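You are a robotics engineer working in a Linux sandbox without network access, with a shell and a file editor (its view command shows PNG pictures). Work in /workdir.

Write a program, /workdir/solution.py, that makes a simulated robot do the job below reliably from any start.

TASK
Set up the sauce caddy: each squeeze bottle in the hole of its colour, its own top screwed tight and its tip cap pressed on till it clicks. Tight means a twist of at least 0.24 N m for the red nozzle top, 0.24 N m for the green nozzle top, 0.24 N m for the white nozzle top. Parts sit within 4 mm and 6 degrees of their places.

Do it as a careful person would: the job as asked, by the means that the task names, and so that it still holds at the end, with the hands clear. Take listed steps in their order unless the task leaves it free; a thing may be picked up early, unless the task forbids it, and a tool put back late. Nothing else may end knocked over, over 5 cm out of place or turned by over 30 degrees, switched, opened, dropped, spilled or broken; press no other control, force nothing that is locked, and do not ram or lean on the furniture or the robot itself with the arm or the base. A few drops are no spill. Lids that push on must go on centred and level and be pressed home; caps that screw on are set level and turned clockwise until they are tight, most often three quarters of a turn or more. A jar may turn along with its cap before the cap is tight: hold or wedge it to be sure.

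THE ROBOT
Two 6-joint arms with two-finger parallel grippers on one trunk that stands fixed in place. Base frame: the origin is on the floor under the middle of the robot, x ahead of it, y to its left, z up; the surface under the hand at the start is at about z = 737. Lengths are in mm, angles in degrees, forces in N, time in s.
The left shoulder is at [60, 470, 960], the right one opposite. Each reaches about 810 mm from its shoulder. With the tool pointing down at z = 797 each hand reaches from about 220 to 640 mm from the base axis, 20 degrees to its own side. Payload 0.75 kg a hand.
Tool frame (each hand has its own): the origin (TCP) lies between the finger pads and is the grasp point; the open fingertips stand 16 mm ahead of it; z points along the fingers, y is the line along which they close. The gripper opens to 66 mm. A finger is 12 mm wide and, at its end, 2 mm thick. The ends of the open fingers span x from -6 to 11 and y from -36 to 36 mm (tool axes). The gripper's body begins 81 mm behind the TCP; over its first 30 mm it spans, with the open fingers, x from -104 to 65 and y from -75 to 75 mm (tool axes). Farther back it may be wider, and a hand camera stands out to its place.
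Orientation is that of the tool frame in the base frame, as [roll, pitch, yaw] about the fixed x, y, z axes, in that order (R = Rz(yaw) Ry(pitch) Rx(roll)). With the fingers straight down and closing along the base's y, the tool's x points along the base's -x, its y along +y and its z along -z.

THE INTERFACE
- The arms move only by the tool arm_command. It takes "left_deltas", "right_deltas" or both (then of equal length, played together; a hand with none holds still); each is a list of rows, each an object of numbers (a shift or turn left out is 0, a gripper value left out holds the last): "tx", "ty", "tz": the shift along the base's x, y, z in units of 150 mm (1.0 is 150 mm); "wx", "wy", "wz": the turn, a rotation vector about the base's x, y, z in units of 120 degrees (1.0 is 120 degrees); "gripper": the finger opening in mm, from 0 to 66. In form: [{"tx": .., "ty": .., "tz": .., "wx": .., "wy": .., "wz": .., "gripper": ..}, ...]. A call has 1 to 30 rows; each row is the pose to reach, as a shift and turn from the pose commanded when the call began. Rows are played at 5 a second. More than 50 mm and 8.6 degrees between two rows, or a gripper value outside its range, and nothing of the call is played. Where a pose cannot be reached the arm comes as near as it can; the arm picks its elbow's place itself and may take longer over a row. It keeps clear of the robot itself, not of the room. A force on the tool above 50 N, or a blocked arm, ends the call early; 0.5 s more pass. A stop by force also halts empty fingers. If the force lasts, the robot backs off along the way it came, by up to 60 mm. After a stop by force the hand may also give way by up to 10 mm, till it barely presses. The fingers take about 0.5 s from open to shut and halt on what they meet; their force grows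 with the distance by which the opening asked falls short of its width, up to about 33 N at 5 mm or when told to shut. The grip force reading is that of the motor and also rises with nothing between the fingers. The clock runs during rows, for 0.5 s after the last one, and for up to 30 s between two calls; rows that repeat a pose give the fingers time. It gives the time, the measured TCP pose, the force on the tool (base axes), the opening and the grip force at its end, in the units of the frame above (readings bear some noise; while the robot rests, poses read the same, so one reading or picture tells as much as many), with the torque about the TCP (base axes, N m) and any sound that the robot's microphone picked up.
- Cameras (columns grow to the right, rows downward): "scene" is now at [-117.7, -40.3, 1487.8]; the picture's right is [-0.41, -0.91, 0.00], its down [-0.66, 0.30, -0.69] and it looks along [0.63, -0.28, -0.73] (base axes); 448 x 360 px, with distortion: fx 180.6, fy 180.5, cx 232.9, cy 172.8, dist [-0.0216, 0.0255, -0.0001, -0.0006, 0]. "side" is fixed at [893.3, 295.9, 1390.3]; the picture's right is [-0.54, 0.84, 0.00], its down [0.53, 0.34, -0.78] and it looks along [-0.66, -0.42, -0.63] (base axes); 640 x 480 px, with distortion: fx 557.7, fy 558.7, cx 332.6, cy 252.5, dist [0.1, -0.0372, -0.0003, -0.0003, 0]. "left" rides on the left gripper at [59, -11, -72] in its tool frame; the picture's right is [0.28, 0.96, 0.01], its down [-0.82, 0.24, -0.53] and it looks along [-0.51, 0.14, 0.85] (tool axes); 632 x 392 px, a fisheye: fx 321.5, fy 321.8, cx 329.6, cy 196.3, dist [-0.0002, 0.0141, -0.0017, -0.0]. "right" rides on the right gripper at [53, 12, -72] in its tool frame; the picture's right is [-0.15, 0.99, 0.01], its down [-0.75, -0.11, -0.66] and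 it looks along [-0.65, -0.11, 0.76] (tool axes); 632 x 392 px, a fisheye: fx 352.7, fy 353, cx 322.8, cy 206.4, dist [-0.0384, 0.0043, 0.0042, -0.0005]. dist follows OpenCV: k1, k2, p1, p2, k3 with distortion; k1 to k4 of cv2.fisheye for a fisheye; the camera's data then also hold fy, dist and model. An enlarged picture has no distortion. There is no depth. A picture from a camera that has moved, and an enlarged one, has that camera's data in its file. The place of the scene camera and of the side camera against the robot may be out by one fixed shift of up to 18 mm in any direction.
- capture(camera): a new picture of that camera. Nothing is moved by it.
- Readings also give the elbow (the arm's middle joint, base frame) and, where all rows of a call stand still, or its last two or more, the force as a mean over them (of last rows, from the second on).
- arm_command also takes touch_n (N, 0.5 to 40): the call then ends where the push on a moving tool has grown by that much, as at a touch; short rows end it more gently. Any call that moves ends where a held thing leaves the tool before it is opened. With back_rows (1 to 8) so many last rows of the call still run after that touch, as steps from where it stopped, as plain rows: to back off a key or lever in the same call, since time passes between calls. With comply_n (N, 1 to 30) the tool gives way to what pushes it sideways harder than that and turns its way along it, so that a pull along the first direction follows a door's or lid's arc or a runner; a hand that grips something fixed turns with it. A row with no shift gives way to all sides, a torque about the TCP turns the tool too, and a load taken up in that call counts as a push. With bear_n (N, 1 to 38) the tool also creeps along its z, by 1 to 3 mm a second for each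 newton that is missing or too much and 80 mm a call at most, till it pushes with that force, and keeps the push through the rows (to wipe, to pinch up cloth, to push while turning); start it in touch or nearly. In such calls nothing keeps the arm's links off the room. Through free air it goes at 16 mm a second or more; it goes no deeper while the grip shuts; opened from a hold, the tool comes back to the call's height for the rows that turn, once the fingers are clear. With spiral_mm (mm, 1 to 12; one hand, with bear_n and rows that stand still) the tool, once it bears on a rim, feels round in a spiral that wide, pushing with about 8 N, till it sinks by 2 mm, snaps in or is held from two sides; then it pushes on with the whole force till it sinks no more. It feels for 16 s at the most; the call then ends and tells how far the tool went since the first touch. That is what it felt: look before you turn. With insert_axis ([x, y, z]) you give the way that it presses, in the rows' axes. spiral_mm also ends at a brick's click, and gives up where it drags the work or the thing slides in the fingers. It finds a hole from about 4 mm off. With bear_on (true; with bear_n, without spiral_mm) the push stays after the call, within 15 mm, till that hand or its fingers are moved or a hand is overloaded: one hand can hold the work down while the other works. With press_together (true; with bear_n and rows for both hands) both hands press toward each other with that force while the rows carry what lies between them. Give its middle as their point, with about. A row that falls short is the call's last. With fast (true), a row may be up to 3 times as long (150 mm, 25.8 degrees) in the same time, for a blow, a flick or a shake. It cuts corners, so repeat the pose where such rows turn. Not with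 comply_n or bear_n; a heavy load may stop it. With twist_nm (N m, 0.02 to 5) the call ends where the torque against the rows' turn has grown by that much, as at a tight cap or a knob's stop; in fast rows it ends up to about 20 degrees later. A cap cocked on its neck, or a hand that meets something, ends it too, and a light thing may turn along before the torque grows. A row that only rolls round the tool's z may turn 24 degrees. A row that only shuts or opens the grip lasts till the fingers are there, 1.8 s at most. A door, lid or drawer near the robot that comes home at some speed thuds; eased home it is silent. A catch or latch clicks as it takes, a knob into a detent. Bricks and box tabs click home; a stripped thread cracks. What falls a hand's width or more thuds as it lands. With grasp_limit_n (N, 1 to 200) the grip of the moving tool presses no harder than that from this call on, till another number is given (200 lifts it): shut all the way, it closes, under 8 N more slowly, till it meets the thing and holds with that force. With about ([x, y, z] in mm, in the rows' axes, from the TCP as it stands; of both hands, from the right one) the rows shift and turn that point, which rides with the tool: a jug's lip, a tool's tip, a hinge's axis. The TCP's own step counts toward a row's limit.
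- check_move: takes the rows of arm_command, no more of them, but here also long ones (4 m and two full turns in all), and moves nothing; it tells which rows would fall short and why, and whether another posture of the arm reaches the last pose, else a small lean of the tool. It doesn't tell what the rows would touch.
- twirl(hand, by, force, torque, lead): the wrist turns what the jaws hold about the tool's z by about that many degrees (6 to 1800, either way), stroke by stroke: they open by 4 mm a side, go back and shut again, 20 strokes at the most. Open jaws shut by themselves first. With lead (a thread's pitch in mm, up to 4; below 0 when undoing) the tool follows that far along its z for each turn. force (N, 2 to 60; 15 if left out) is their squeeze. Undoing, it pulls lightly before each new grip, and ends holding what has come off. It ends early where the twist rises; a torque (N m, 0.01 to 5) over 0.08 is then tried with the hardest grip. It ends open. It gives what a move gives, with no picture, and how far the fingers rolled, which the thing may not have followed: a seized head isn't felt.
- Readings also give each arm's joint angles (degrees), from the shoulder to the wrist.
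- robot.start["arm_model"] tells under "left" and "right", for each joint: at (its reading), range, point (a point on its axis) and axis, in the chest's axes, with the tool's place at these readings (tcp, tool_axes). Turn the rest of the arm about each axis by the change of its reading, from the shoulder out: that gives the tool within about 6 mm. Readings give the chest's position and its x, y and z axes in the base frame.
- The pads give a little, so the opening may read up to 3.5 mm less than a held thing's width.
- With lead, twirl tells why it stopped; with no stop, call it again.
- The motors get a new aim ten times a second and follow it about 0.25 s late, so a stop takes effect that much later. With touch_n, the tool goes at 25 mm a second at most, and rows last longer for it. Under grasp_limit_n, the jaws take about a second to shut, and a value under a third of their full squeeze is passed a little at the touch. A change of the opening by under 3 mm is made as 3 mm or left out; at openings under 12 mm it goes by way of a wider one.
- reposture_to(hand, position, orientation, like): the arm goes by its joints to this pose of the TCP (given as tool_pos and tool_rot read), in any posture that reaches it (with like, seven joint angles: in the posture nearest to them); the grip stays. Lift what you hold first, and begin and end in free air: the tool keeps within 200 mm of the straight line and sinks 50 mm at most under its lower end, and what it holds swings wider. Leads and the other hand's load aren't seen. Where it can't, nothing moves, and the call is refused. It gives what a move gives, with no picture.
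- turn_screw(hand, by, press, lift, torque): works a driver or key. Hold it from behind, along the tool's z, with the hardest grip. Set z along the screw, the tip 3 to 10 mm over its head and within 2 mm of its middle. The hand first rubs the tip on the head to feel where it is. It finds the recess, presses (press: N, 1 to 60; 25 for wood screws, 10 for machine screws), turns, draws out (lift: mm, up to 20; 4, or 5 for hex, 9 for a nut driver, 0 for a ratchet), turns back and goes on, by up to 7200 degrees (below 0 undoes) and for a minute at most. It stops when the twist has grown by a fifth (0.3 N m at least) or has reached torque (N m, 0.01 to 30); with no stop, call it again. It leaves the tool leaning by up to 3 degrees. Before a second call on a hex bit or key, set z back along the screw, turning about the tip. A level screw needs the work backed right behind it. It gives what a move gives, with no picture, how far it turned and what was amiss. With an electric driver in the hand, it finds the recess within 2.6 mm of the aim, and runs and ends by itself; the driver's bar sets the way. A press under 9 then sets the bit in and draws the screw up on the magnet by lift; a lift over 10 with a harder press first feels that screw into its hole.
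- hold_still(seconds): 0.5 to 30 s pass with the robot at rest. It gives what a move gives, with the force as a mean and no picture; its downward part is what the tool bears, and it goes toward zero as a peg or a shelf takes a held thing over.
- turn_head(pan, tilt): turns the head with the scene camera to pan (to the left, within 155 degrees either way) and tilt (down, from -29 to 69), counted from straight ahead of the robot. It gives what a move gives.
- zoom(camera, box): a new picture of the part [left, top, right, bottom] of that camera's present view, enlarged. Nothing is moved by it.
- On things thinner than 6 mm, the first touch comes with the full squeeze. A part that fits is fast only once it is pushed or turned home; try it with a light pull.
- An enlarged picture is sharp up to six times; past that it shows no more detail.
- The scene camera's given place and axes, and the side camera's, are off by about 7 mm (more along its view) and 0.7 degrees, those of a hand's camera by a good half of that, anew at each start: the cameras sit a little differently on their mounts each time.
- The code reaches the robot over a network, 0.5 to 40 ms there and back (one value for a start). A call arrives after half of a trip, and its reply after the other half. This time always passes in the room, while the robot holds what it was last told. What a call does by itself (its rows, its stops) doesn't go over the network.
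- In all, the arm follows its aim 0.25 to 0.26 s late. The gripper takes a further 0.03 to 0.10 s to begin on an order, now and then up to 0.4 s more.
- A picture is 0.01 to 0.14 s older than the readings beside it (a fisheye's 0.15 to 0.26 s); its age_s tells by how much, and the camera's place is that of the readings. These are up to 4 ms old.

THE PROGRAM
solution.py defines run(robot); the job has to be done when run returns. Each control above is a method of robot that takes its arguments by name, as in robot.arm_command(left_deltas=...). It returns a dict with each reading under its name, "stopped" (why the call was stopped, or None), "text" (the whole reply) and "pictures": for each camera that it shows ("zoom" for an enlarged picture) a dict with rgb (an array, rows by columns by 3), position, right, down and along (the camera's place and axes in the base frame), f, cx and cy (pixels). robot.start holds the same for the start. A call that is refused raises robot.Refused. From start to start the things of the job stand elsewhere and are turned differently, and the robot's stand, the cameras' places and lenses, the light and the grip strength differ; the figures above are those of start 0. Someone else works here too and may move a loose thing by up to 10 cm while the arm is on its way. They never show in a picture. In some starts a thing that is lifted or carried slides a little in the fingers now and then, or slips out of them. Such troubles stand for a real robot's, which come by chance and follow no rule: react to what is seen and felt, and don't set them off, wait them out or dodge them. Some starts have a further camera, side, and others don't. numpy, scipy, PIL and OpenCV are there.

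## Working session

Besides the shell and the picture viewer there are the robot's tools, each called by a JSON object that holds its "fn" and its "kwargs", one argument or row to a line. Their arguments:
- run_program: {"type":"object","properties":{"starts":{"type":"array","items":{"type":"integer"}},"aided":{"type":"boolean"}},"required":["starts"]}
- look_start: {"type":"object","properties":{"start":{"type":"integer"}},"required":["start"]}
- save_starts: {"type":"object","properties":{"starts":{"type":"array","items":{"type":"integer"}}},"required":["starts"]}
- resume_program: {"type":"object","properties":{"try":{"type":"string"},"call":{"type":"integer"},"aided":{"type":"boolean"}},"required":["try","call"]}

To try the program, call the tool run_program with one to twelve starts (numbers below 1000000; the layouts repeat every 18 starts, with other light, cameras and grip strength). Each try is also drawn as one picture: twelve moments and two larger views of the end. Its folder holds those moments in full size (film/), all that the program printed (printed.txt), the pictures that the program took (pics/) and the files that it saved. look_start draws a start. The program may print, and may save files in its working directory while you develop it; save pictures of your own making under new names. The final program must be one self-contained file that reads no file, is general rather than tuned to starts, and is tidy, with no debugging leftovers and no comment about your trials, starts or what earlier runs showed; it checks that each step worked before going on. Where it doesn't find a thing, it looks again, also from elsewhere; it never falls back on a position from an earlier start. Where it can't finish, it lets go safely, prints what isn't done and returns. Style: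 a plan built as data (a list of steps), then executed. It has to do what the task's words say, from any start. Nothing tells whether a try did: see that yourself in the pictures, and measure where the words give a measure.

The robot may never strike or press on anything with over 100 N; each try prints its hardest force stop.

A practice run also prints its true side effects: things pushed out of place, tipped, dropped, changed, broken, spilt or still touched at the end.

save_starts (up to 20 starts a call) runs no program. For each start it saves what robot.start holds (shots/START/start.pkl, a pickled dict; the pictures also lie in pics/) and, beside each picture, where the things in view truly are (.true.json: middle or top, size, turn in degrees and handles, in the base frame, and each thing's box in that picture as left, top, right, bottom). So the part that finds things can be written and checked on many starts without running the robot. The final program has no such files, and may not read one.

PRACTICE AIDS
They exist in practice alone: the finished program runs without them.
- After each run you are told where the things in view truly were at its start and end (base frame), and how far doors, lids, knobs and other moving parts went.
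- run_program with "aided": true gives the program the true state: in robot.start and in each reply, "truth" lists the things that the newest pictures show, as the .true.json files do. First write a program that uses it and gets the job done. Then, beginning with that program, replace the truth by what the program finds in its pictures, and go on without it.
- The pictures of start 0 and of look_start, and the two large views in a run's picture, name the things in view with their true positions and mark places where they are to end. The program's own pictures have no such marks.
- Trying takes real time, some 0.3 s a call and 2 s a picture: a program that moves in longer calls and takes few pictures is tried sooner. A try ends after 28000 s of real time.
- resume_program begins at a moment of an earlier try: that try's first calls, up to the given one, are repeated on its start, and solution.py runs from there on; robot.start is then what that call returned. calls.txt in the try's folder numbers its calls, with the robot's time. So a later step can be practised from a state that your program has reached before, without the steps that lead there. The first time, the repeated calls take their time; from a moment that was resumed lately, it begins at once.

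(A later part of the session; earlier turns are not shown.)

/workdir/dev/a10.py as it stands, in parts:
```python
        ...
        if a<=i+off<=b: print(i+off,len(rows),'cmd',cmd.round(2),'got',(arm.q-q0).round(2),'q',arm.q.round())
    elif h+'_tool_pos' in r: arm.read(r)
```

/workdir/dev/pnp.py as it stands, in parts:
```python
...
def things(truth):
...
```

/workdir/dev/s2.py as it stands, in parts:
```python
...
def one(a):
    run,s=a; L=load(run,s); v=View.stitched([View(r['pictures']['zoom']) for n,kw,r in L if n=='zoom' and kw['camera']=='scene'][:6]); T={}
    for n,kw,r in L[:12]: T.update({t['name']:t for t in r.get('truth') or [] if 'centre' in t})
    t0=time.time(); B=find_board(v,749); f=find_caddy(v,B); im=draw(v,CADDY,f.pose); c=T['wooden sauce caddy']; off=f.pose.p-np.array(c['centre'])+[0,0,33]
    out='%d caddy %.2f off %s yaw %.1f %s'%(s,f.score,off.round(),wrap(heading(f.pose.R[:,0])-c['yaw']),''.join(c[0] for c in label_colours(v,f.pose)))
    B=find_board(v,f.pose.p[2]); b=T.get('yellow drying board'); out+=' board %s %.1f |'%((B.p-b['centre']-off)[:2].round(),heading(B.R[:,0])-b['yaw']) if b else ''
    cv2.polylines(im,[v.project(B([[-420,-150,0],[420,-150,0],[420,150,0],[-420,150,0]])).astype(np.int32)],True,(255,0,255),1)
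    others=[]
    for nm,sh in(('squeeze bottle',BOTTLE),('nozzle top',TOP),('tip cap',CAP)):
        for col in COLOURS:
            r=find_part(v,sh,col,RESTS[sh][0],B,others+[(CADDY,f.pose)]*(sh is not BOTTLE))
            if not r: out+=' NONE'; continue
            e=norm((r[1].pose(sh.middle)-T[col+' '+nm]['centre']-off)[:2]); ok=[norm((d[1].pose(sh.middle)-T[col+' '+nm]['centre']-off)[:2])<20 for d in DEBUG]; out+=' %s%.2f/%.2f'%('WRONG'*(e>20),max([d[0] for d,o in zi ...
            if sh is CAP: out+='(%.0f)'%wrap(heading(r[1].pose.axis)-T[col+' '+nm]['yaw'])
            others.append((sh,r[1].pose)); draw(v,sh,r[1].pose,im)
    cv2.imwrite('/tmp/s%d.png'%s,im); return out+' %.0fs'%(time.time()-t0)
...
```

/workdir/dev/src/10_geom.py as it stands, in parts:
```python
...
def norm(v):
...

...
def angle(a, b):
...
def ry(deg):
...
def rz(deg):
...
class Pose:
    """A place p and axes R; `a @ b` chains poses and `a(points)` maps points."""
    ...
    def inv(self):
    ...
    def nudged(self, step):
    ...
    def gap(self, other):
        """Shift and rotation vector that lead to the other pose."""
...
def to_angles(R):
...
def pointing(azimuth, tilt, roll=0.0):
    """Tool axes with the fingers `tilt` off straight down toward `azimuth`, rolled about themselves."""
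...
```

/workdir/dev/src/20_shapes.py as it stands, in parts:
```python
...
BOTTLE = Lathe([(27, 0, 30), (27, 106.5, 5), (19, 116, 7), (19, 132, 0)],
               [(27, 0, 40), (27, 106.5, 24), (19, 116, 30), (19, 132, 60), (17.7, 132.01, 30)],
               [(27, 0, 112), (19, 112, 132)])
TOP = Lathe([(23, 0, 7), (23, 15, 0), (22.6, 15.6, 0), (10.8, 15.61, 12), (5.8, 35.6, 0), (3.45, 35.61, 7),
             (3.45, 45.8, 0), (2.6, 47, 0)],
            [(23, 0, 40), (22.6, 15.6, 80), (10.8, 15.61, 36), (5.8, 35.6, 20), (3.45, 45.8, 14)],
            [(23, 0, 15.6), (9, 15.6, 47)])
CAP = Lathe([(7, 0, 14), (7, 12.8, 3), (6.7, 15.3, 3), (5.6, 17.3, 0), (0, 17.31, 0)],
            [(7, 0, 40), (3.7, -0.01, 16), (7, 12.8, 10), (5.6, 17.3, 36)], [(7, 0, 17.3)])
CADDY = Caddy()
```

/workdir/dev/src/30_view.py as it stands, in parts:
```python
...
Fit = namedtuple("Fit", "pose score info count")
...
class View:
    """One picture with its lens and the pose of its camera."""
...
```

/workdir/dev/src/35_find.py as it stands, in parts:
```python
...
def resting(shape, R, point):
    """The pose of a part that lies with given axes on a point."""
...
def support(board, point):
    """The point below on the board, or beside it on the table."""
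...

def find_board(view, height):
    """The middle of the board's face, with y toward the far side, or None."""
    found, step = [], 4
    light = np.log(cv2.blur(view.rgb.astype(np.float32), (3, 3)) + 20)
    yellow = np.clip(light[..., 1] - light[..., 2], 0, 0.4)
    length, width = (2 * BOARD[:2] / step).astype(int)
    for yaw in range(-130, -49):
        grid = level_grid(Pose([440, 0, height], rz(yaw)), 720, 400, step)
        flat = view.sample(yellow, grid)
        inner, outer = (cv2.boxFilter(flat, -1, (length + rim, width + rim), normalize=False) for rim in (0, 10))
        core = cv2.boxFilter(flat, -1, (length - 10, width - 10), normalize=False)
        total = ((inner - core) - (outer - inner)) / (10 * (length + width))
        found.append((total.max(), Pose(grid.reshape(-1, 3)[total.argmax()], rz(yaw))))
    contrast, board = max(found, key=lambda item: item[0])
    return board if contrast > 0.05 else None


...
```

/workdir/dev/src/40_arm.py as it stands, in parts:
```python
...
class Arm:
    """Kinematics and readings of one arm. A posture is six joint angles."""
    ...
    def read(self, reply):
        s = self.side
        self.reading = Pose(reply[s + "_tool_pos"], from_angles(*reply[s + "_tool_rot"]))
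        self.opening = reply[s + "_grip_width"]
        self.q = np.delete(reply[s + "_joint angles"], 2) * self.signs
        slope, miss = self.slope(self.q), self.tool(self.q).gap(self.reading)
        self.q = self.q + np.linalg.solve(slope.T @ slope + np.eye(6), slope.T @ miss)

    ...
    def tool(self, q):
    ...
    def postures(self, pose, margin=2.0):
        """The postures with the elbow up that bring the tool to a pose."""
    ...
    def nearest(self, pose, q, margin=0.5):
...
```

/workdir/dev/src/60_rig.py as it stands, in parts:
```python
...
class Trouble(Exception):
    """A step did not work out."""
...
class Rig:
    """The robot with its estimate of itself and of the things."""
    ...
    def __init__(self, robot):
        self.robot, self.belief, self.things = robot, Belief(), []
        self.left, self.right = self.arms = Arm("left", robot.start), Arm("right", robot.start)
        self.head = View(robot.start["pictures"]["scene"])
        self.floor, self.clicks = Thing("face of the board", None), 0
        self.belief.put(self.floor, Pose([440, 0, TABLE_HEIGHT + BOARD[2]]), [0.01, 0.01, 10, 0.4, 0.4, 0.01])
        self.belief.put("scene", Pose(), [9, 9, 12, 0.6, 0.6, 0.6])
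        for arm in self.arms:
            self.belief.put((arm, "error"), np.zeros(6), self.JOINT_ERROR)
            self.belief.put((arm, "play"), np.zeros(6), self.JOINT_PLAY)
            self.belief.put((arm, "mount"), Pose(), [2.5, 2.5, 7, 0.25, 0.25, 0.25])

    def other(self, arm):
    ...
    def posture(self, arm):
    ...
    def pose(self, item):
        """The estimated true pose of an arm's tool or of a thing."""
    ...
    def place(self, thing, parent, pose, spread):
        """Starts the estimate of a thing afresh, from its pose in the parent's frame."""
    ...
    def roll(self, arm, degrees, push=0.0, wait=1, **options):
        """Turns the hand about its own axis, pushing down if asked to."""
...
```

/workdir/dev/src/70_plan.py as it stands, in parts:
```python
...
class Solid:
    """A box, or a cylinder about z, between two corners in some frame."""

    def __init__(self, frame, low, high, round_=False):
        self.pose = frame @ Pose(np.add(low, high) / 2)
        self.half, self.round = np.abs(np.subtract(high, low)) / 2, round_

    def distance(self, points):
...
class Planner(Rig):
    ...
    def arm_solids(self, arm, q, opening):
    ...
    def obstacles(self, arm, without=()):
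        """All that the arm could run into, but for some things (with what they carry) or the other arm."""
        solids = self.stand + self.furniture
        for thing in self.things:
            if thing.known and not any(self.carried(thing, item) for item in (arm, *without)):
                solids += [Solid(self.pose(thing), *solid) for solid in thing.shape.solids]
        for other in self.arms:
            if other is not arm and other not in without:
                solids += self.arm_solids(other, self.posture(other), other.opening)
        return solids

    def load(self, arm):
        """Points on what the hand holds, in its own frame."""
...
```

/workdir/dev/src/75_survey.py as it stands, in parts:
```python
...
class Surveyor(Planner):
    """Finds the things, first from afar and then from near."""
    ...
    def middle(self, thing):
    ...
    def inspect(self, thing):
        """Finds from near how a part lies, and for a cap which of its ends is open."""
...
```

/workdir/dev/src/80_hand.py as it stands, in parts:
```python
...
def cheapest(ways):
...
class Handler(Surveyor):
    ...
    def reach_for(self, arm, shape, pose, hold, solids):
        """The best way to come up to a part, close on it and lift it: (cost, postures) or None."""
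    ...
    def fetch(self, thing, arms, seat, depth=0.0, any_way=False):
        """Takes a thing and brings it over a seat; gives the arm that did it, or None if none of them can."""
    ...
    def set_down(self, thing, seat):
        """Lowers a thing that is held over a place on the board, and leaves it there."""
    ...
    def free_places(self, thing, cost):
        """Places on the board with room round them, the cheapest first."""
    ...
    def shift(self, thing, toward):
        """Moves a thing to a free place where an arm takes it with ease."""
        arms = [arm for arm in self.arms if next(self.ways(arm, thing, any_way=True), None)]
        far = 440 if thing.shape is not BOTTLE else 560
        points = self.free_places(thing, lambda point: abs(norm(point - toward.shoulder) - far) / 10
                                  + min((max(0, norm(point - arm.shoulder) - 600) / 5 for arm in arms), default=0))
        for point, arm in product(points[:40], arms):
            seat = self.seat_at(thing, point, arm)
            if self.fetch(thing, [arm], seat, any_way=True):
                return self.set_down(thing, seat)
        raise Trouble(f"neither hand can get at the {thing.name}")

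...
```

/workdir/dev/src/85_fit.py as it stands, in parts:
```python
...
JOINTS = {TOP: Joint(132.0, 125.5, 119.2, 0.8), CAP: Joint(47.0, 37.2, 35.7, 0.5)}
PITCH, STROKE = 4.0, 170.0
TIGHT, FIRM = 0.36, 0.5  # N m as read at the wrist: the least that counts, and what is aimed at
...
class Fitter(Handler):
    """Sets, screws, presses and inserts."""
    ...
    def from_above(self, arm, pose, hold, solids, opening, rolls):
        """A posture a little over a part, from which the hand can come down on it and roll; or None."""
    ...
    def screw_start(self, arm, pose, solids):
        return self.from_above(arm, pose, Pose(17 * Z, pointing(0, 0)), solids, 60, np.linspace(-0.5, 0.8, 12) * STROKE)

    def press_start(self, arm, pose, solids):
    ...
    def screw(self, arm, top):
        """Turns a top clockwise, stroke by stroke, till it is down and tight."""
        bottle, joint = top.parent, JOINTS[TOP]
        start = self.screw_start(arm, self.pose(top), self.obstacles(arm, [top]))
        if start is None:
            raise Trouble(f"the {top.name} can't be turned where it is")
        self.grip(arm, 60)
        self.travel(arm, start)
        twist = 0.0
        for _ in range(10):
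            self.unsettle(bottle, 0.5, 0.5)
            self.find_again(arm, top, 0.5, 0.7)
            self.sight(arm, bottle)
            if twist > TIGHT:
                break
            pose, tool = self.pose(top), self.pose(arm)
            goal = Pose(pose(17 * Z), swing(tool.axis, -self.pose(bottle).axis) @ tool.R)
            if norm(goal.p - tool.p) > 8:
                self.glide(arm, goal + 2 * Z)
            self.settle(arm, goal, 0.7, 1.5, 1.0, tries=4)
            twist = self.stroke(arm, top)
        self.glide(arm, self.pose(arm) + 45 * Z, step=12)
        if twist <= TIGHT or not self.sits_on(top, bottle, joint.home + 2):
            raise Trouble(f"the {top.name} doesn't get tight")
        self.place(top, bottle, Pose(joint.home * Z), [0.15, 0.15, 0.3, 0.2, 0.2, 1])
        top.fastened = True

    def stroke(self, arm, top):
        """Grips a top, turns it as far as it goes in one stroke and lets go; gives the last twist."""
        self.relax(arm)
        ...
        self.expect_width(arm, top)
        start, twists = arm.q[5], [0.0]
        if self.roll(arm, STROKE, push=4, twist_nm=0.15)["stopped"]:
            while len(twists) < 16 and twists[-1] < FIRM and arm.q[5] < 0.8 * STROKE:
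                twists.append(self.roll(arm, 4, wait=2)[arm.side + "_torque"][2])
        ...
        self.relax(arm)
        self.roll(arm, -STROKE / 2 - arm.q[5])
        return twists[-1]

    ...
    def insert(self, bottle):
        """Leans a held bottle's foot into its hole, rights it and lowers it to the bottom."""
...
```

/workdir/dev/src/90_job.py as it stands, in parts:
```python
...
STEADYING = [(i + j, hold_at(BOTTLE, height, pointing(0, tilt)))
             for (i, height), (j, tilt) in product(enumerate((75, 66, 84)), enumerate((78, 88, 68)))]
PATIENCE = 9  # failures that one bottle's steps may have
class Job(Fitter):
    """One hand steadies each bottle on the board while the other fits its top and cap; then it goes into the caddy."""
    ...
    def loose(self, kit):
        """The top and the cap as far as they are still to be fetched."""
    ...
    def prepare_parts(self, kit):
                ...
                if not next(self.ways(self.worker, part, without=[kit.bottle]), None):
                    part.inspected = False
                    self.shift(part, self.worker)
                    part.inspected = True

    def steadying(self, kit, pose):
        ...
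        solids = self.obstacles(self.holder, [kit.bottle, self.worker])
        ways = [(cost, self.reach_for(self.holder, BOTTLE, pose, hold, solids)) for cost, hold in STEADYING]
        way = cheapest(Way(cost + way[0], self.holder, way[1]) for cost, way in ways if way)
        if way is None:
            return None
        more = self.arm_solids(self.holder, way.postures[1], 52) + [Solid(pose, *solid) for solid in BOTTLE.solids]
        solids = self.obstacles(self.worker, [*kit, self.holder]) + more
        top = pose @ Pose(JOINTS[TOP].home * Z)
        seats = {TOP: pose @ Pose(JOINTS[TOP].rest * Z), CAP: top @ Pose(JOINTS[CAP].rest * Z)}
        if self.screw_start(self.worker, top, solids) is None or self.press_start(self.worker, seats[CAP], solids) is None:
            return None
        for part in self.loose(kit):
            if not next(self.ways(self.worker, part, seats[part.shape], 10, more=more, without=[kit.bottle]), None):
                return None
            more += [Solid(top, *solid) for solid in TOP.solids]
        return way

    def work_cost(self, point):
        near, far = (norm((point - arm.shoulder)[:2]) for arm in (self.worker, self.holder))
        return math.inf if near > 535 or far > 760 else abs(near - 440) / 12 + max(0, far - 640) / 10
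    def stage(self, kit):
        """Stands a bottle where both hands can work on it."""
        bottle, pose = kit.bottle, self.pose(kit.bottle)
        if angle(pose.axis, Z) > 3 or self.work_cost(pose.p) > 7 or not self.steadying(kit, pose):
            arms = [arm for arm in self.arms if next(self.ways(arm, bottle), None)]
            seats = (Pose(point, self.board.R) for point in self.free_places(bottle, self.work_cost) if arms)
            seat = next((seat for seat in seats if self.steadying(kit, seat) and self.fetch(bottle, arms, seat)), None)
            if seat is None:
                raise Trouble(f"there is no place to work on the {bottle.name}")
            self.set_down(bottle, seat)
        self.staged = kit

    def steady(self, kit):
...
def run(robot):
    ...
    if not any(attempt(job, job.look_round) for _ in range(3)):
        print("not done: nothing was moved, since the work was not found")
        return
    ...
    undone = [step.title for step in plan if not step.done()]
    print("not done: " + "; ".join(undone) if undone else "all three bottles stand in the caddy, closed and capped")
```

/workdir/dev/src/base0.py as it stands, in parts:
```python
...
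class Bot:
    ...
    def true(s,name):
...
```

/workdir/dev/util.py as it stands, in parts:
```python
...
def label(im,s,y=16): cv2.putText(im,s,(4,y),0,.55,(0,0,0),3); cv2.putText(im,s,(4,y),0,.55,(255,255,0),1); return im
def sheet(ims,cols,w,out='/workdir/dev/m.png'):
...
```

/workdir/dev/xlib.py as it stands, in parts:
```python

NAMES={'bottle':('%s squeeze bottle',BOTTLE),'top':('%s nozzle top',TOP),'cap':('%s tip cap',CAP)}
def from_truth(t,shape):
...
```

```bash
cd /workdir; cat > dev/mock.py <<'E'
"""kinematic dry run: python3 dev/mock.py START [flip] (no pictures; every sighting succeeds)"""
import sys,os,pickle,json,glob,numpy as np,time,types
s=int(sys.argv[1]); flip='flip' in sys.argv; verbose='v' in sys.argv
G={}
for _f in sorted(glob.glob('/workdir/dev/src/[1-9][0-9]_*.py')): exec(compile(open(_f).read(),_f,'exec'),G)
globals().update({k:v for k,v in G.items() if not k.startswith('__')})
np.set_printoptions(precision=0,suppress=True,linewidth=200)
st=pickle.load(open(f'/workdir/shots/{s}/start.pkl','rb')); T={}
for f in glob.glob(f'/workdir/shots/{s}/pics/*.true.json'):
    T.update({t['name']:t for t in json.load(open(f))['things'] if 'size' in t})
NAMES={BOTTLE:'%s squeeze bottle',TOP:'%s nozzle top',CAP:'%s tip cap'}
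J={}; rows_n=[0,0]
class Fake:
    class Refused(Exception): pass
    def __init__(s): s.start=st; s.r={k:v for k,v in st.items() if k not in('pictures','truth')}; s.r['text']=''; s.r['stopped']=None; s.arms={h:Arm(h,st) for h in('left','right')}; s.q={h:a.q for h,a in s.arms.items()}
    def arm_command(s,**kw):
        job=J['job']; ex={}; rows_n[1]+=1
        for h,a in s.arms.items():
            P0=a.tool(s.q[h]); last=np.zeros(6); rows=kw.get(h+'_deltas',[]); assert len(rows)<=30; rows_n[0]+=len(rows)
            for row in rows:
                d=np.array([row.get(k,0) for k in('tx','ty','tz','wx','wy','wz')])*np.repeat([150,120],3); g=P0.nudged(last).gap(P0.nudged(d)); last=d
                assert norm(g[:3])<=50 and (norm(g[3:])<=8.6 or norm(g[:3])<1e-3 and norm(g[3:])<24),g
                q=a.nearest(P0.nudged(d),s.q[h],0); s.q[h]=s.q[h] if q is None else q
                if 'gripper' in row:
                    w=row['gripper']; assert 0<=w<=66,w
                    if w==0: t=min(job.things[1:],key=lambda t:norm(job.middle(t)+(20*job.pose(t).axis if t.shape is BOTTLE else 0)-P0.p)); w=2*t.shape.radius-2
                    s.r[h+'_grip_width']=w
            P=a.tool(s.q[h]); s.r[h+'_tool_pos']=list(P.p); s.r[h+'_tool_rot']=to_angles(P.R); s.r[h+'_joint angles']=list(np.insert(s.q[h]*a.signs,2,0)); s.r[h+'_torque']=[0,0,.6]
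            if rows and 'twist_nm' in kw and job.belief[job.staged.top].p[2]<121: ex['stopped']='twist'
        return dict(s.r,**ex)
    def __getattr__(s,n): return lambda **kw: dict(s.r,pictures={'zoom':st['pictures']['scene']})
Arm.softness=lambda s,q:(np.zeros(6),np.zeros(6)); Arm.strain=lambda s,q,f:np.zeros(6)
Rig.sight=Rig.sight_fingers=Surveyor.confirm=Rig.check=lambda s,*a,**k:True
Surveyor.panorama=lambda s,*a:types.SimpleNamespace(arm=None)
b=T['yellow drying board']; G['find_board']=lambda v,h:Pose(np.array(b['centre'])+[0,0,5],rz(b['yaw']))
def push(s,arm,most,enough): s.clicks+=1; return 16
Fitter.push=push
def seek(s,view,thing):
    t=T.get('wooden sauce caddy' if thing is s.caddy else NAMES[thing.shape]%thing.colour)
    if t is None: print('  missing',thing.name); t=dict(centre=[300,-330,b['centre'][2]+5+(7 if thing.shape is CAP else 23.5)],yaw=0,size=[0,0,47])
    R=rz(t['yaw']+180*flip)@ry(90) if thing.shape is CAP else rz(t['yaw']); P=Pose(np.array(t['centre'],float)-R@([0,0,33] if thing is s.caddy else thing.shape.middle),R)
    if thing is s.caddy: s.holes=dict(zip(COLOURS,CADDY.HOLES))
    elif t.get('tilt',0) in(0,90): P=resting(thing.shape,R,support(s.board,P(thing.shape.middle)))
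    s.place(thing,s.floor,s.pose(s.floor).inv@P,[1]*6); return True
Surveyor.seek=seek
Rig.picture=lambda s,*a:None
G['locate']=lambda view,shape,colour,pose,*a:Fit(pose,.8,None,99)
_init=Job.__init__
def init(s,r): _init(s,r); J['job']=s; s.belief.values[s.floor]=Pose([440,0,b['centre'][2]+5])
Job.__init__=init
out=[]
def P(*a):
    m=' '.join(map(str,a))
    if verbose: print('%5.0f'%(time.process_time()-t0),m)
    elif m.startswith(('trouble','not done','all three')): out.append(m)
G['print']=P
def wrap_(cls,name,fmt):
    f=getattr(cls,name)
    def g(s,*a,**k):
        m=fmt(s,*a,**k)
        if verbose: print('        ',name,m)
        elif name=='shift': out.append('shift '+m)
        return f(s,*a,**k)
    setattr(cls,name,g)
wrap_(Handler,'take',lambda s,t,w:'%s %s c%.0f q%s tilt %.0f'%(t.name,w.arm.side,w.cost,w.postures[1],angle(w.arm.tool(w.postures[1]).axis,-Z)))
wrap_(Handler,'shift',lambda s,t,w:t.name); wrap_(Handler,'let_go',lambda s,t,p:'%s at %s q%s'%(t.name,s.pose(t).p,t.parent.q))
t0=time.process_time(); G['run'](Fake()); print(s,'flip'*flip,'cpu %.0fs'%(time.process_time()-t0),'robot %.0fs'%(rows_n[0]*.2+rows_n[1]*.5),'calls',rows_n[1],'|',' | '.join(out))
E
export OMP_NUM_THREADS=1 OPENBLAS_NUM_THREADS=1; timeout 550 python3 dev/mock.py 0 v 2>&1 | tail -80
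```

```text
    0 learn how the arms truly stand
    0 prepare the green top and cap
    0 stand the green bottle at a work place
    3 trouble: there is no place to work on the green bottle
    3 stand the green bottle at a work place
    6 trouble: there is no place to work on the green bottle
    6 stand the green bottle at a work place
    9 trouble: there is no place to work on the green bottle
    9 prepare the red top and cap
         shift red cap
         take red cap right c52 q[ 12.  28. 138. -55. -35.  17.] tilt 45
         let_go red cap at [ 430. -382.  753.] q[  0.  27. 139. -52. -34.  15.]
   10 stand the red bottle at a work place
   13 trouble: there is no place to work on the red bottle
   13 stand the red bottle at a work place
   15 trouble: there is no place to work on the red bottle
   15 stand the red bottle at a work place
   18 trouble: there is no place to work on the red bottle
   18 prepare the white top and cap
   18 stand the white bottle at a work place
   19 trouble: there is no place to work on the white bottle
   19 stand the white bottle at a work place
   21 trouble: there is no place to work on the white bottle
   21 stand the white bottle at a work place
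   22 trouble: there is no place to work on the white bottle
   22 stand the green bottle at a work place
   25 trouble: there is no place to work on the green bottle
   25 stand the green bottle at a work place
   27 trouble: there is no place to work on the green bottle
   27 stand the green bottle at a work place
   30 trouble: there is no place to work on the green bottle
   30 stand the red bottle at a work place
   33 trouble: there is no place to work on the red bottle
   33 stand the red bottle at a work place
   35 trouble: there is no place to work on the red bottle
   35 stand the red bottle at a work place
   38 trouble: there is no place to work on the red bottle
   38 stand the white bottle at a work place
   39 trouble: there is no place to work on the white bottle
   39 stand the white bottle at a work place
   41 trouble: there is no place to work on the white bottle
   41 stand the white bottle at a work place
   42 trouble: there is no place to work on the white bottle
   42 stand the green bottle at a work place
   44 trouble: there is no place to work on the green bottle
   44 stand the green bottle at a work place
   47 trouble: there is no place to work on the green bottle
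   47 stand the green bottle at a work place
   50 trouble: there is no place to work on the green bottle
   50 stand the red bottle at a work place
   52 trouble: there is no place to work on the red bottle
   52 stand the red bottle at a work place
   55 trouble: there is no place to work on the red bottle
   55 stand the red bottle at a work place
   59 trouble: there is no place to work on the red bottle
   59 stand the white bottle at a work place
   60 trouble: there is no place to work on the white bottle
   60 stand the white bottle at a work place
   62 trouble: there is no place to work on the white bottle
   62 stand the white bottle at a work place
   63 trouble: there is no place to work on the white bottle
   63 not done: stand the green bottle at a work place; hold the green bottle; set the green top on; screw the green top tight; set the green cap on; press the green cap home; put the green bottle into its hole; stand the red bottle at a work place; hold the red bottle; set the red top on; screw the red top tight; set the red cap on; press the red cap home; put the red bottle into its hole; stand the white bottle at a work place; hold the white bottle; set the white top on; screw the white top tight; set the white cap on; press the white cap home; put the white bottle into its hole
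0  cpu 63s robot 138s calls 54 | 
```

```bash
cd /workdir; python3 - <<'E'
s=open('dev/mock.py').read()
s=s.replace("t0=time.process_time(); G['run']","""import collections
why=collections.Counter(); _st=Job.steadying
def steadying(s,kit,pose):
    line=[0]
    def tr(f,e,a):
        if f.f_code is not _st.__code__: return None
        def loc(f,e,a):
            if e=='return': line[0]=(f.f_lineno,getattr(f.f_locals.get('part'),'name',''))
            return loc
        return loc
    if 'why' in sys.argv: sys.settrace(tr)
    r=_st(s,kit,pose); sys.settrace(None)
    if 'why' in sys.argv: print('      steadying',pose.p,bool(r),line[0])
    return r
Job.steadying=steadying
if verbose or 'quick' in sys.argv: G['PATIENCE']=2
t0=time.process_time(); G['run']""")
open('dev/mock.py','w').write(s)
E
export OMP_NUM_THREADS=1 OPENBLAS_NUM_THREADS=1; timeout 100 python3 dev/mock.py 0 v why 2>&1 | head -30; grep -n "return None" dev/src/90_job.py
```

```text
    0 learn how the arms truly stand
    0 prepare the green top and cap
    0 stand the green bottle at a work place
      steadying [ 292. -136.  747.] False (73, '')
      steadying [ 314. -142.  747.] False (73, '')
      steadying [ 335. -147.  747.] False (73, '')
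      steadying [ 356. -152.  747.] False (73, '')
      steadying [ 330. -168.  747.] False (73, '')
      steadying [ 351. -174.  747.] False (73, '')
      steadying [ 346. -195.  747.] False (73, '')
      steadying [ 340. -216.  747.] False (73, '')
    3 trouble: there is no place to work on the green bottle
    3 stand the green bottle at a work place
      steadying [ 292. -136.  747.] False (73, '')
      steadying [ 335. -147.  747.] False (73, '')
      steadying [ 356. -152.  747.] False (73, '')
      steadying [ 314. -142.  747.] False (73, '')
      steadying [ 351. -174.  747.] False (73, '')
      steadying [ 330. -168.  747.] False (73, '')
      steadying [ 346. -195.  747.] False (73, '')
      steadying [ 340. -216.  747.] False (73, '')
    6 trouble: there is no place to work on the green bottle
    6 prepare the red top and cap
         shift red cap
         take red cap right c52 q[ 12.  28. 138. -55. -35.  17.] tilt 45
         let_go red cap at [ 430. -382.  753.] q[  0.  27. 139. -52. -34.  15.]
    7 stand the red bottle at a work place
      steadying [ 292. -136.  747.] False (73, '')
      steadying [ 314. -142.  747.] False (73, '')
      steadying [ 335. -147.  747.] False (73, '')
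67:            return None
73:            return None
76:                return None
```

```bash
cd /workdir; cat > dev/sub.py <<'E'
def sub(f,a,b,n=1):
    p='/workdir/dev/src/'+f; s=open(p).read(); assert a in s,(f,a); open(p,'w').write(s.replace(a,b,n))
E
python3 - <<'E'
exec(open('/workdir/dev/sub.py').read())
sub('85_fit.py','PITCH, STROKE = 4.0, 170.0','PITCH, STROKE, OVERRUN = 4.0, 160.0, 45.0')
sub('85_fit.py','''        return self.from_above(arm, pose, Pose(17 * Z, pointing(0, 0)), solids, 60, np.linspace(-0.5, 0.8, 12) * STROKE)
''','''        rolls = 20 * arm.sign - 100 + np.linspace(0, STROKE + OVERRUN, 12)
        return self.from_above(arm, pose, Pose(17 * Z, pointing(0, 0)), solids, 60, rolls)
''')
sub('85_fit.py','''            twist = self.stroke(arm, top)
''','''            twist = self.stroke(arm, top)
            self.roll(arm, start[5] - arm.q[5])
''')
sub('85_fit.py','''        self.roll(arm, -STROKE / 2 - arm.q[5])
''','')
sub('85_fit.py','arm.q[5] < 0.8 * STROKE','arm.q[5] - start < STROKE + OVERRUN')
sub('90_job.py','''        ways = [(cost, self.reach_for(self.holder, BOTTLE, pose, hold, solids)) for cost, hold in STEADYING]
        way = cheapest(Way(cost + way[0], self.holder, way[1]) for cost, way in ways if way)
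        if way is None:
            return None
        more = self.arm_solids(self.holder, way.postures[1], 52) + [Solid(pose, *solid) for solid in BOTTLE.solids]
        solids = self.obstacles(self.worker, [*kit, self.holder]) + more
        top = pose @ Pose(JOINTS[TOP].home * Z)
        seats = {TOP: pose @ Pose(JOINTS[TOP].rest * Z), CAP: top @ Pose(JOINTS[CAP].rest * Z)}
        if self.screw_start(self.worker, top, solids) is None or self.press_start(self.worker, seats[CAP], solids) is None:
            return None
        for part in self.loose(kit):
            if not next(self.ways(self.worker, part, seats[part.shape], 10, more=more, without=[kit.bottle]), None):
                return None
            more += [Solid(top, *solid) for solid in TOP.solids]
        return way
''','''        ways = [(cost, self.reach_for(self.holder, BOTTLE, pose, hold, solids)) for cost, hold in STEADYING]
        ways = sorted((Way(cost + way[0], self.holder, way[1]) for cost, way in ways if way), key=lambda way: way.cost)
        return next((way for way in ways[:3] if self.workable(kit, pose, way.postures[1])), None)

    def workable(self, kit, pose, holding):
        """Whether the working hand can fetch, screw and press beside the holding arm's posture."""
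        arm, top = self.worker, pose @ Pose(JOINTS[TOP].home * Z)
        seats = {TOP: pose @ Pose(JOINTS[TOP].rest * Z), CAP: top @ Pose(JOINTS[CAP].rest * Z)}
        more = self.arm_solids(self.holder, holding, 52) + [Solid(pose, *solid) for solid in BOTTLE.solids]
        solids = self.obstacles(arm, [*kit, self.holder]) + more
        if self.screw_start(arm, top, solids) is None or self.press_start(arm, seats[CAP], solids) is None:
            return False
        for part in self.loose(kit):
            if not next(self.ways(arm, part, seats[part.shape], 10, more=more, without=[kit.bottle]), None):
                return False
            more += [Solid(top, *solid) for solid in TOP.solids]
        return True
''')
sub('90_job.py','enumerate((78, 88, 68))','enumerate((86, 76))')
s=open('dev/mock.py').read()
s=s.replace("_st=Job.steadying","_st=Job.workable").replace("def steadying(s,kit,pose):","def steadying(s,kit,pose,h):").replace("_st(s,kit,pose)","_st(s,kit,pose,h)").replace("Job.steadying=steadying","Job.workable=steadying")
open('dev/mock.py','w').write(s)
E
export OMP_NUM_THREADS=1 OPENBLAS_NUM_THREADS=1; timeout 300 python3 dev/mock.py 0 v why 2>&1 | head -80; grep -n "return False" dev/src/90_job.py
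```

```text
    0 learn how the arms truly stand
    0 prepare the green top and cap
    0 stand the green bottle at a work place
      steadying [ 292. -136.  747.] False (75, '')
      steadying [ 292. -136.  747.] True (80, 'green cap')
         take green bottle left c8 q[ -58.   18.  121.   68.   33. -109.] tilt 40
         let_go green bottle at [ 292. -136.  746.] q[-74.  47.  66.  32.  35. -52.]
    4 hold the green bottle
      steadying [ 292. -136.  747.] False (75, '')
      steadying [ 292. -136.  747.] True (80, 'green cap')
         take green bottle left c2 q[-63.  54.  89.  27. -52. -16.] tilt 86
    5 set the green top on
         take green top right c30 q[ -4.  22. 124.   0.  33.   5.] tilt 0
         let_go green top at [ 292. -136.  872.] q[ 55.  17. 101.  -0.  62.   4.]
    8 screw the green top tight
    8 set the green cap on
         take green cap right c46 q[   1.   14.  140.    0.   25. -102.] tilt 0
         let_go green cap at [ 292. -136.  902.] q[ 49.  22. 152. -11. -85.   1.]
   10 press the green cap home
   11 put the green bottle into its hole
         let_go green bottle at [ 292. -136.  747.] q[-63.  54.  89.  27. -51. -16.]
         take green bottle right c6 q[  42.   14.  129.   75.   30. -114.] tilt 40
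         let_go green bottle at [ 478. -117.  752.] q[ 32.  31.  97.  51.  30. -79.]
   14 prepare the red top and cap
         shift red cap
         take red cap right c53 q[ 12.  28. 138. -55. -35.  17.] tilt 45
         let_go red cap at [ 434. -450.  753.] q[-11.  27. 140. -51. -35.  14.]
   15 stand the red bottle at a work place
      steadying [ 292. -136.  747.] False (75, '')
      steadying [ 292. -136.  747.] False (78, 'red top')
      steadying [ 292. -136.  747.] False (75, '')
      steadying [ 314. -142.  747.] False (75, '')
      steadying [ 314. -142.  747.] False (75, '')
      steadying [ 314. -142.  747.] False (75, '')
      steadying [ 335. -147.  747.] False (75, '')
      steadying [ 335. -147.  747.] False (75, '')
      steadying [ 335. -147.  747.] False (78, 'red top')
      steadying [ 356. -152.  747.] False (75, '')
      steadying [ 356. -152.  747.] False (75, '')
      steadying [ 330. -168.  747.] False (75, '')
      steadying [ 330. -168.  747.] False (75, '')
      steadying [ 330. -168.  747.] False (78, 'red top')
      steadying [ 351. -174.  747.] False (75, '')
      steadying [ 351. -174.  747.] False (75, '')
      steadying [ 351. -174.  747.] False (78, 'red top')
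      steadying [ 346. -195.  747.] False (75, '')
      steadying [ 346. -195.  747.] False (75, '')
      steadying [ 346. -195.  747.] False (75, '')
      steadying [ 340. -216.  747.] False (75, '')
      steadying [ 340. -216.  747.] False (75, '')
   29 trouble: there is no place to work on the red bottle
   29 stand the red bottle at a work place
      steadying [ 292. -136.  747.] False (75, '')
      steadying [ 292. -136.  747.] False (75, '')
      steadying [ 292. -136.  747.] False (78, 'red top')
      steadying [ 314. -142.  747.] False (75, '')
      steadying [ 314. -142.  747.] False (75, '')
      steadying [ 314. -142.  747.] False (75, '')
      steadying [ 335. -147.  747.] False (75, '')
      steadying [ 335. -147.  747.] False (75, '')
      steadying [ 335. -147.  747.] False (78, 'red top')
      steadying [ 356. -152.  747.] False (75, '')
      steadying [ 356. -152.  747.] False (75, '')
      steadying [ 330. -168.  747.] False (75, '')
      steadying [ 330. -168.  747.] False (75, '')
      steadying [ 330. -168.  747.] False (78, 'red top')
      steadying [ 351. -174.  747.] False (75, '')
      steadying [ 351. -174.  747.] False (75, '')
      steadying [ 351. -174.  747.] False (78, 'red top')
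      steadying [ 346. -195.  747.] False (75, '')
      steadying [ 346. -195.  747.] False (75, '')
      steadying [ 346. -195.  747.] False (75, '')
      steadying [ 340. -216.  747.] False (75, '')
      steadying [ 340. -216.  747.] False (75, '')
   43 trouble: there is no place to work on the red bottle
   43 prepare the white top and cap
   43 stand the white bottle at a work place
   45 trouble: there is no place to work on the white bottle
   45 stand the white bottle at a work place
   46 trouble: there is no place to work on the white bottle
75:            return False
78:                return False
180:        return False
```

```bash
cd /workdir; python3 - <<'E'
exec(open('/workdir/dev/sub.py').read())
sub('70_plan.py','''    def __init__(self, frame, low, high, round_=False):
        self.pose = frame @ Pose(np.add(low, high) / 2)
        self.half, self.round = np.abs(np.subtract(high, low)) / 2, round_
''','''    def __init__(self, frame, low, high, round_=False, pad=0.0):
        self.pose = frame @ Pose(np.add(low, high) / 2)
        self.half, self.round = np.abs(np.subtract(high, low)) / 2 + pad, round_
''')
sub('70_plan.py','''                solids += [Solid(self.pose(thing), *solid) for solid in thing.shape.solids]
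''','''                pad = 4 * (thing.parent is self.floor and thing.shape is not CADDY)
                solids += [Solid(self.pose(thing), *solid, pad=pad) for solid in thing.shape.solids]
''')
sub('80_hand.py','''        far = 440 if thing.shape is not BOTTLE else 560
        points = self.free_places(thing, lambda point: abs(norm(point - toward.shoulder) - far) / 10
                                  + min((max(0, norm(point - arm.shoulder) - 600) / 5 for arm in arms), default=0))
        for point, arm in product(points[:40], arms):
''','''
        def cost(point):
            spans = {arm: norm((point - arm.shoulder)[:2]) for arm in self.arms}
            return abs(spans[toward] - 420) / 20 + max(0, 900 - spans[self.other(toward)]) / 15 \\
                + min((max(0, spans[arm] - 570) / 5 for arm in arms), default=0)

        for point, arm in product(self.free_places(thing, cost)[:40], arms):
''')
sub('90_job.py','''        bottle, pose = kit.bottle, self.pose(kit.bottle)
        if angle(pose.axis, Z) > 3 or self.work_cost(pose.p) > 7 or not self.steadying(kit, pose):
            arms = [arm for arm in self.arms if next(self.ways(arm, bottle), None)]
            seats = (Pose(point, self.board.R) for point in self.free_places(bottle, self.work_cost) if arms)
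            seat = next((seat for seat in seats if self.steadying(kit, seat) and self.fetch(bottle, arms, seat)), None)
            if seat is None:
                raise Trouble(f"there is no place to work on the {bottle.name}")
            self.set_down(bottle, seat)
        self.staged = kit
''','''        small = [part for other in self.kits.values() for part in self.loose(other) if part.known]
        small.sort(key=lambda part: norm(self.middle(part) - self.holder.shoulder))
        while not self.try_staging(kit):
            if not small or norm(self.middle(small[0]) - self.holder.shoulder) > 900:
                raise Trouble(f"there is no place to work on the {kit.bottle.name}")
            self.shift(small.pop(0), self.worker)
        self.staged = kit

    def try_staging(self, kit):
        bottle, pose = kit.bottle, self.pose(kit.bottle)
        if angle(pose.axis, Z) < 3 and self.work_cost(pose.p) < 7 and self.steadying(kit, pose):
            return True
        arms = [arm for arm in self.arms if next(self.ways(arm, bottle), None)]
        if not arms:
            raise Trouble(f"neither hand can get at the {bottle.name}")
        for point in self.free_places(bottle, self.work_cost)[:16]:
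            seat = Pose(point, self.board.R)
            if self.steadying(kit, seat) and self.fetch(bottle, arms, seat):
                self.set_down(bottle, seat)
                return True
        return False
''')
sub('90_job.py','enumerate((75, 66, 84)), enumerate((86, 76))','enumerate((74, 70, 80)), enumerate((86, 81))')
sub('90_job.py','''                    part.inspected = False
                    self.shift(part, self.worker)
                    part.inspected = True
''','''                    self.shift(part, self.worker)
''')
sub('80_hand.py','''        """Moves a thing to a free place where an arm takes it with ease."""
''','''        """Moves a thing to a free place where an arm takes it with ease."""
        if not thing.inspected:
            self.inspect(thing)
''')
E
cat > dev/mockall.sh <<'E'
#!/bin/bash
export OMP_NUM_THREADS=1 OPENBLAS_NUM_THREADS=1
for s in ${STARTS:-0 1 2 3 4 5 6 7 8 9 10 11 12 13 14 15 16 17}; do echo $s; done | xargs -P2 -I{} sh -c "python3 /workdir/dev/mock.py {} quick $* 2>&1 | tail -3 | cut -c1-420"
E
chmod +x dev/mockall.sh; time dev/mockall.sh
```

```text
1  cpu 61s robot 482s calls 262 | shift green top | trouble: the green bottle can't be held where it stands | trouble: the green bottle can't be held where it stands | shift green cap | shift white cap | shift red cap | shift red top | shift white top | trouble: there is no place to work on the red bottle | shift white top | shift red cap | shift red top | trouble: there is no place to work on the red bottle | shift 
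0  cpu 67s robot 789s calls 400 | shift red cap | shift red top | all three bottles stand in the caddy, closed and capped
2  cpu 48s robot 756s calls 365 | shift green cap | all three bottles stand in the caddy, closed and capped
3  cpu 45s robot 644s calls 323 | shift green top | shift white top | trouble: the green bottle can't be held where it stands | trouble: the green bottle can't be held where it stands | trouble: the red bottle can't be held where it stands | not done: stand the green bottle at a work place; hold the green bottle; set the green top on; screw the green top tight; set the green cap on; press the green cap home; put the 
4  cpu 46s robot 608s calls 297 | shift green cap | trouble: the white bottle can't be held where it stands | trouble: the white bottle can't be held where it stands | not done: stand the white bottle at a work place; hold the white bottle; set the white top on; screw the white top tight; set the white cap on; press the white cap home; put the white bottle into its hole
5  cpu 62s robot 430s calls 207 | shift green cap | trouble: neither hand can get at the green cap | shift white top | shift red cap | shift red top | shift green top | trouble: there is no place to work on the green bottle | shift white cap | trouble: neither hand can get at the white cap | shift green top | trouble: there is no place to work on the white bottle | not done: stand the green bottle at a work place; ho
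6  cpu 22s robot 129s calls 49 | shift green top | trouble: neither hand can get at the green top | shift green top | trouble: neither hand can get at the green top | shift red cap | shift green top | trouble: neither hand can get at the green top | shift green top | trouble: neither hand can get at the green top | shift green top | trouble: neither hand can get at the green top | shift green top | trouble: neither h
7  cpu 84s robot 749s calls 380 | shift white top | all three bottles stand in the caddy, closed and capped
9  cpu 82s robot 847s calls 407 | shift red cap | trouble: the red top can't be turned where it is | shift white top | all three bottles stand in the caddy, closed and capped
8  cpu 170s robot 586s calls 282 | shift red cap | trouble: neither hand can get at the red cap | shift white top | shift red top | shift red cap | trouble: neither hand can get at the red cap | not done: stand the red bottle at a work place; hold the red bottle; set the red top on; screw the red top tight; set the red cap on; press the red cap home; put the red bottle into its hole
10  cpu 58s robot 704s calls 359 | shift white top | all three bottles stand in the caddy, closed and capped
11  cpu 68s robot 752s calls 377 | shift white top | all three bottles stand in the caddy, closed and capped
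12  cpu 53s robot 773s calls 386 | shift red top | shift red cap | shift green top | all three bottles stand in the caddy, closed and capped
  missing green cap
13  cpu 45s robot 748s calls 374 | trouble: the red bottle can't be held where it stands | shift white top | all three bottles stand in the caddy, closed and capped
15  cpu 52s robot 807s calls 398 | shift green top | trouble: the green bottle can't be held where it stands | all three bottles stand in the caddy, closed and capped
14  cpu 119s robot 794s calls 398 | shift red top | shift white cap | shift white top | all three bottles stand in the caddy, closed and capped
Still running in the background as job /tmp/bash_jobs.1000/f01821d51efe (pid 4523).
```

```bash
cd /workdir; sleep 45; tail -3 /tmp/bash_jobs.1000/f01821d51efe/stdout; ls shots/8/pics; python3 - <<'E'
exec(open('dev/util.py').read())
import json
for s in(5,8,6,2,16,1):
    th={}
    for f in glob.glob(f'shots/{s}/pics/*.true.json'):
        for t in json.load(open(f))['things']:
            if 'size' in t: th[t['name']]=t
    c=th['wooden sauce caddy']; C=Pose(np.array(c['centre'])-[0,0,33],rz(c['yaw']))
    print(s,[(n[:9],C.inv(t['centre']).round(),t['yaw']-c['yaw'],round(norm(np.array(t['centre'][:2])-[60,-470]))) for n,t in th.items() if 'tip cap' in n or 'top' in n])
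E
```

```text
14  cpu 119s robot 794s calls 398 | shift red top | shift white cap | shift white top | all three bottles stand in the caddy, closed and capped
16  cpu 70s robot 811s calls 400 | shift green top | trouble: the green bottle can't be held where it stands | shift red cap | trouble: the white cap sits badly in the fingers | trouble: the white cap sits badly in the fingers | not done: stand the white bottle at a work place; hold the white bottle; set the white cap on; press the white cap home; put the white bottle into its hole
17  cpu 34s robot 440s calls 213 | trouble: the green bottle can't be held where it stands | trouble: the green bottle can't be held where it stands | shift red top | shift red cap | shift green cap | shift white cap | trouble: there is no place to work on the red bottle | trouble: there is no place to work on the red bottle | not done: stand the green bottle at a work place; hold the green bottle; set the green top 
000_left.json
000_left.png
000_left.true.json
000_right.json
000_right.png
000_right.true.json
000_scene.json
000_scene.png
000_scene.true.json
000_side.json
000_side.png
000_side.true.json
5 [('red nozzl', array([ 119., -213.,   23.]), 59.0, 480), ('red tip c', array([  -5., -208.,    7.]), 225.0, 520), ('green noz', array([ 259., -196.,   23.]), -58.0, 494), ('green tip', array([335., -32.,   7.]), -47.0, 668), ('white noz', array([ -55., -119.,   23.]), -112.0, 622), ('white tip', array([298., -27.,   7.]), -81.0, 667)]
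8 [('red nozzl', array([  88., -189.,   23.]), 69.0, 504), ('red tip c', array([183.,  37.,   7.]), -50.0, 570), ('green noz', array([242., -21.,  23.]), 94.0, 488), ('green tip', array([245.,  56.,   7.]), 258.0, 549), ('white noz', array([ -24., -211.,   23.]), 218.0, 601), ('white tip', array([331.,  14.,   7.]), 200.0, 470)]
6 [('red nozzl', array([ 310., -119.,   23.]), -1.0, 459), ('red tip c', array([326.,  35.,   7.]), 121.0, 612), ('green noz', array([112., -97.,  23.]), 82.0, 532), ('green tip', array([ 162., -204.,    7.]), 55.0, 415), ('white noz', array([208.,  38.,  23.]), 171.0, 630), ('white tip', array([ 230., -146.,    7.]), -59.0, 446)]
2 [('red nozzl', array([ 113., -198.,   23.]), 161.0, 482), ('red tip c', array([ 299., -237.,    7.]), -54.0, 362), ('green noz', array([  37., -183.,   23.]), 187.0, 541), ('green tip', array([192., -22.,   7.]), 179.0, 600), ('white noz', array([360., -50.,  23.]), 122.0, 537), ('white tip', array([236.,  -5.,   7.]), 171.0, 603)]
16 [('red nozzl', array([280., -59.,  24.]), -86.0, 530), ('red tip c', array([  90., -219.,    7.]), 43.0, 454), ('green noz', array([ -51., -157.,   24.]), 1.0, 593), ('green tip', array([361., -31.,   7.]), 238.0, 551), ('white noz', array([215., -12.,  24.]), -73.0, 590), ('white tip', array([286.,  40.,  -3.]), -77.0, 627)]
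1 [('red nozzl', array([423., -97.,  24.]), -20.0, 285), ('red tip c', array([329.,   9.,   7.]), 125.0, 426), ('green noz', array([  78., -137.,   24.]), 17.0, 565), ('green tip', array([ 254., -120.,    7.]), 284.0, 408), ('white noz', array([203., 154.,  20.]), -23.0, 619), ('white tip', array([275.,  56.,   7.]), 90.0, 498)]
```

```bash
cd /workdir; python3 - <<'E'
exec(open('dev/util.py').read())
import json
ims=[]
for s,cam,pt in((8,'side',[160,20,20]),(8,'right',[160,20,20]),(2,'side',[170,0,20]),(0,'left',[-140,0,30]),(4,'left',[0,0,30]),(12,'side',[-150,0,30])):
    st=pickle.load(open(f'shots/{s}/start.pkl','rb'))
    if cam not in st['pictures']: continue
    th={}
    for f in glob.glob(f'shots/{s}/pics/*.true.json'):
        for t in json.load(open(f))['things']:
            if 'size' in t: th[t['name']]=t
    c=th['wooden sauce caddy']; C=Pose(np.array(c['centre'])-[0,0,33],rz(c['yaw']))
    v=View(st['pictures'][cam]); p=v.part(C(pt),90)
    if p: ims.append(label(cv2.resize(np.ascontiguousarray(p.rgb[...,::-1]),(460,460),interpolation=cv2.INTER_CUBIC),f'{s} {cam}'))
sheet(ims,3,460)
E
```

```text
(no output)
```

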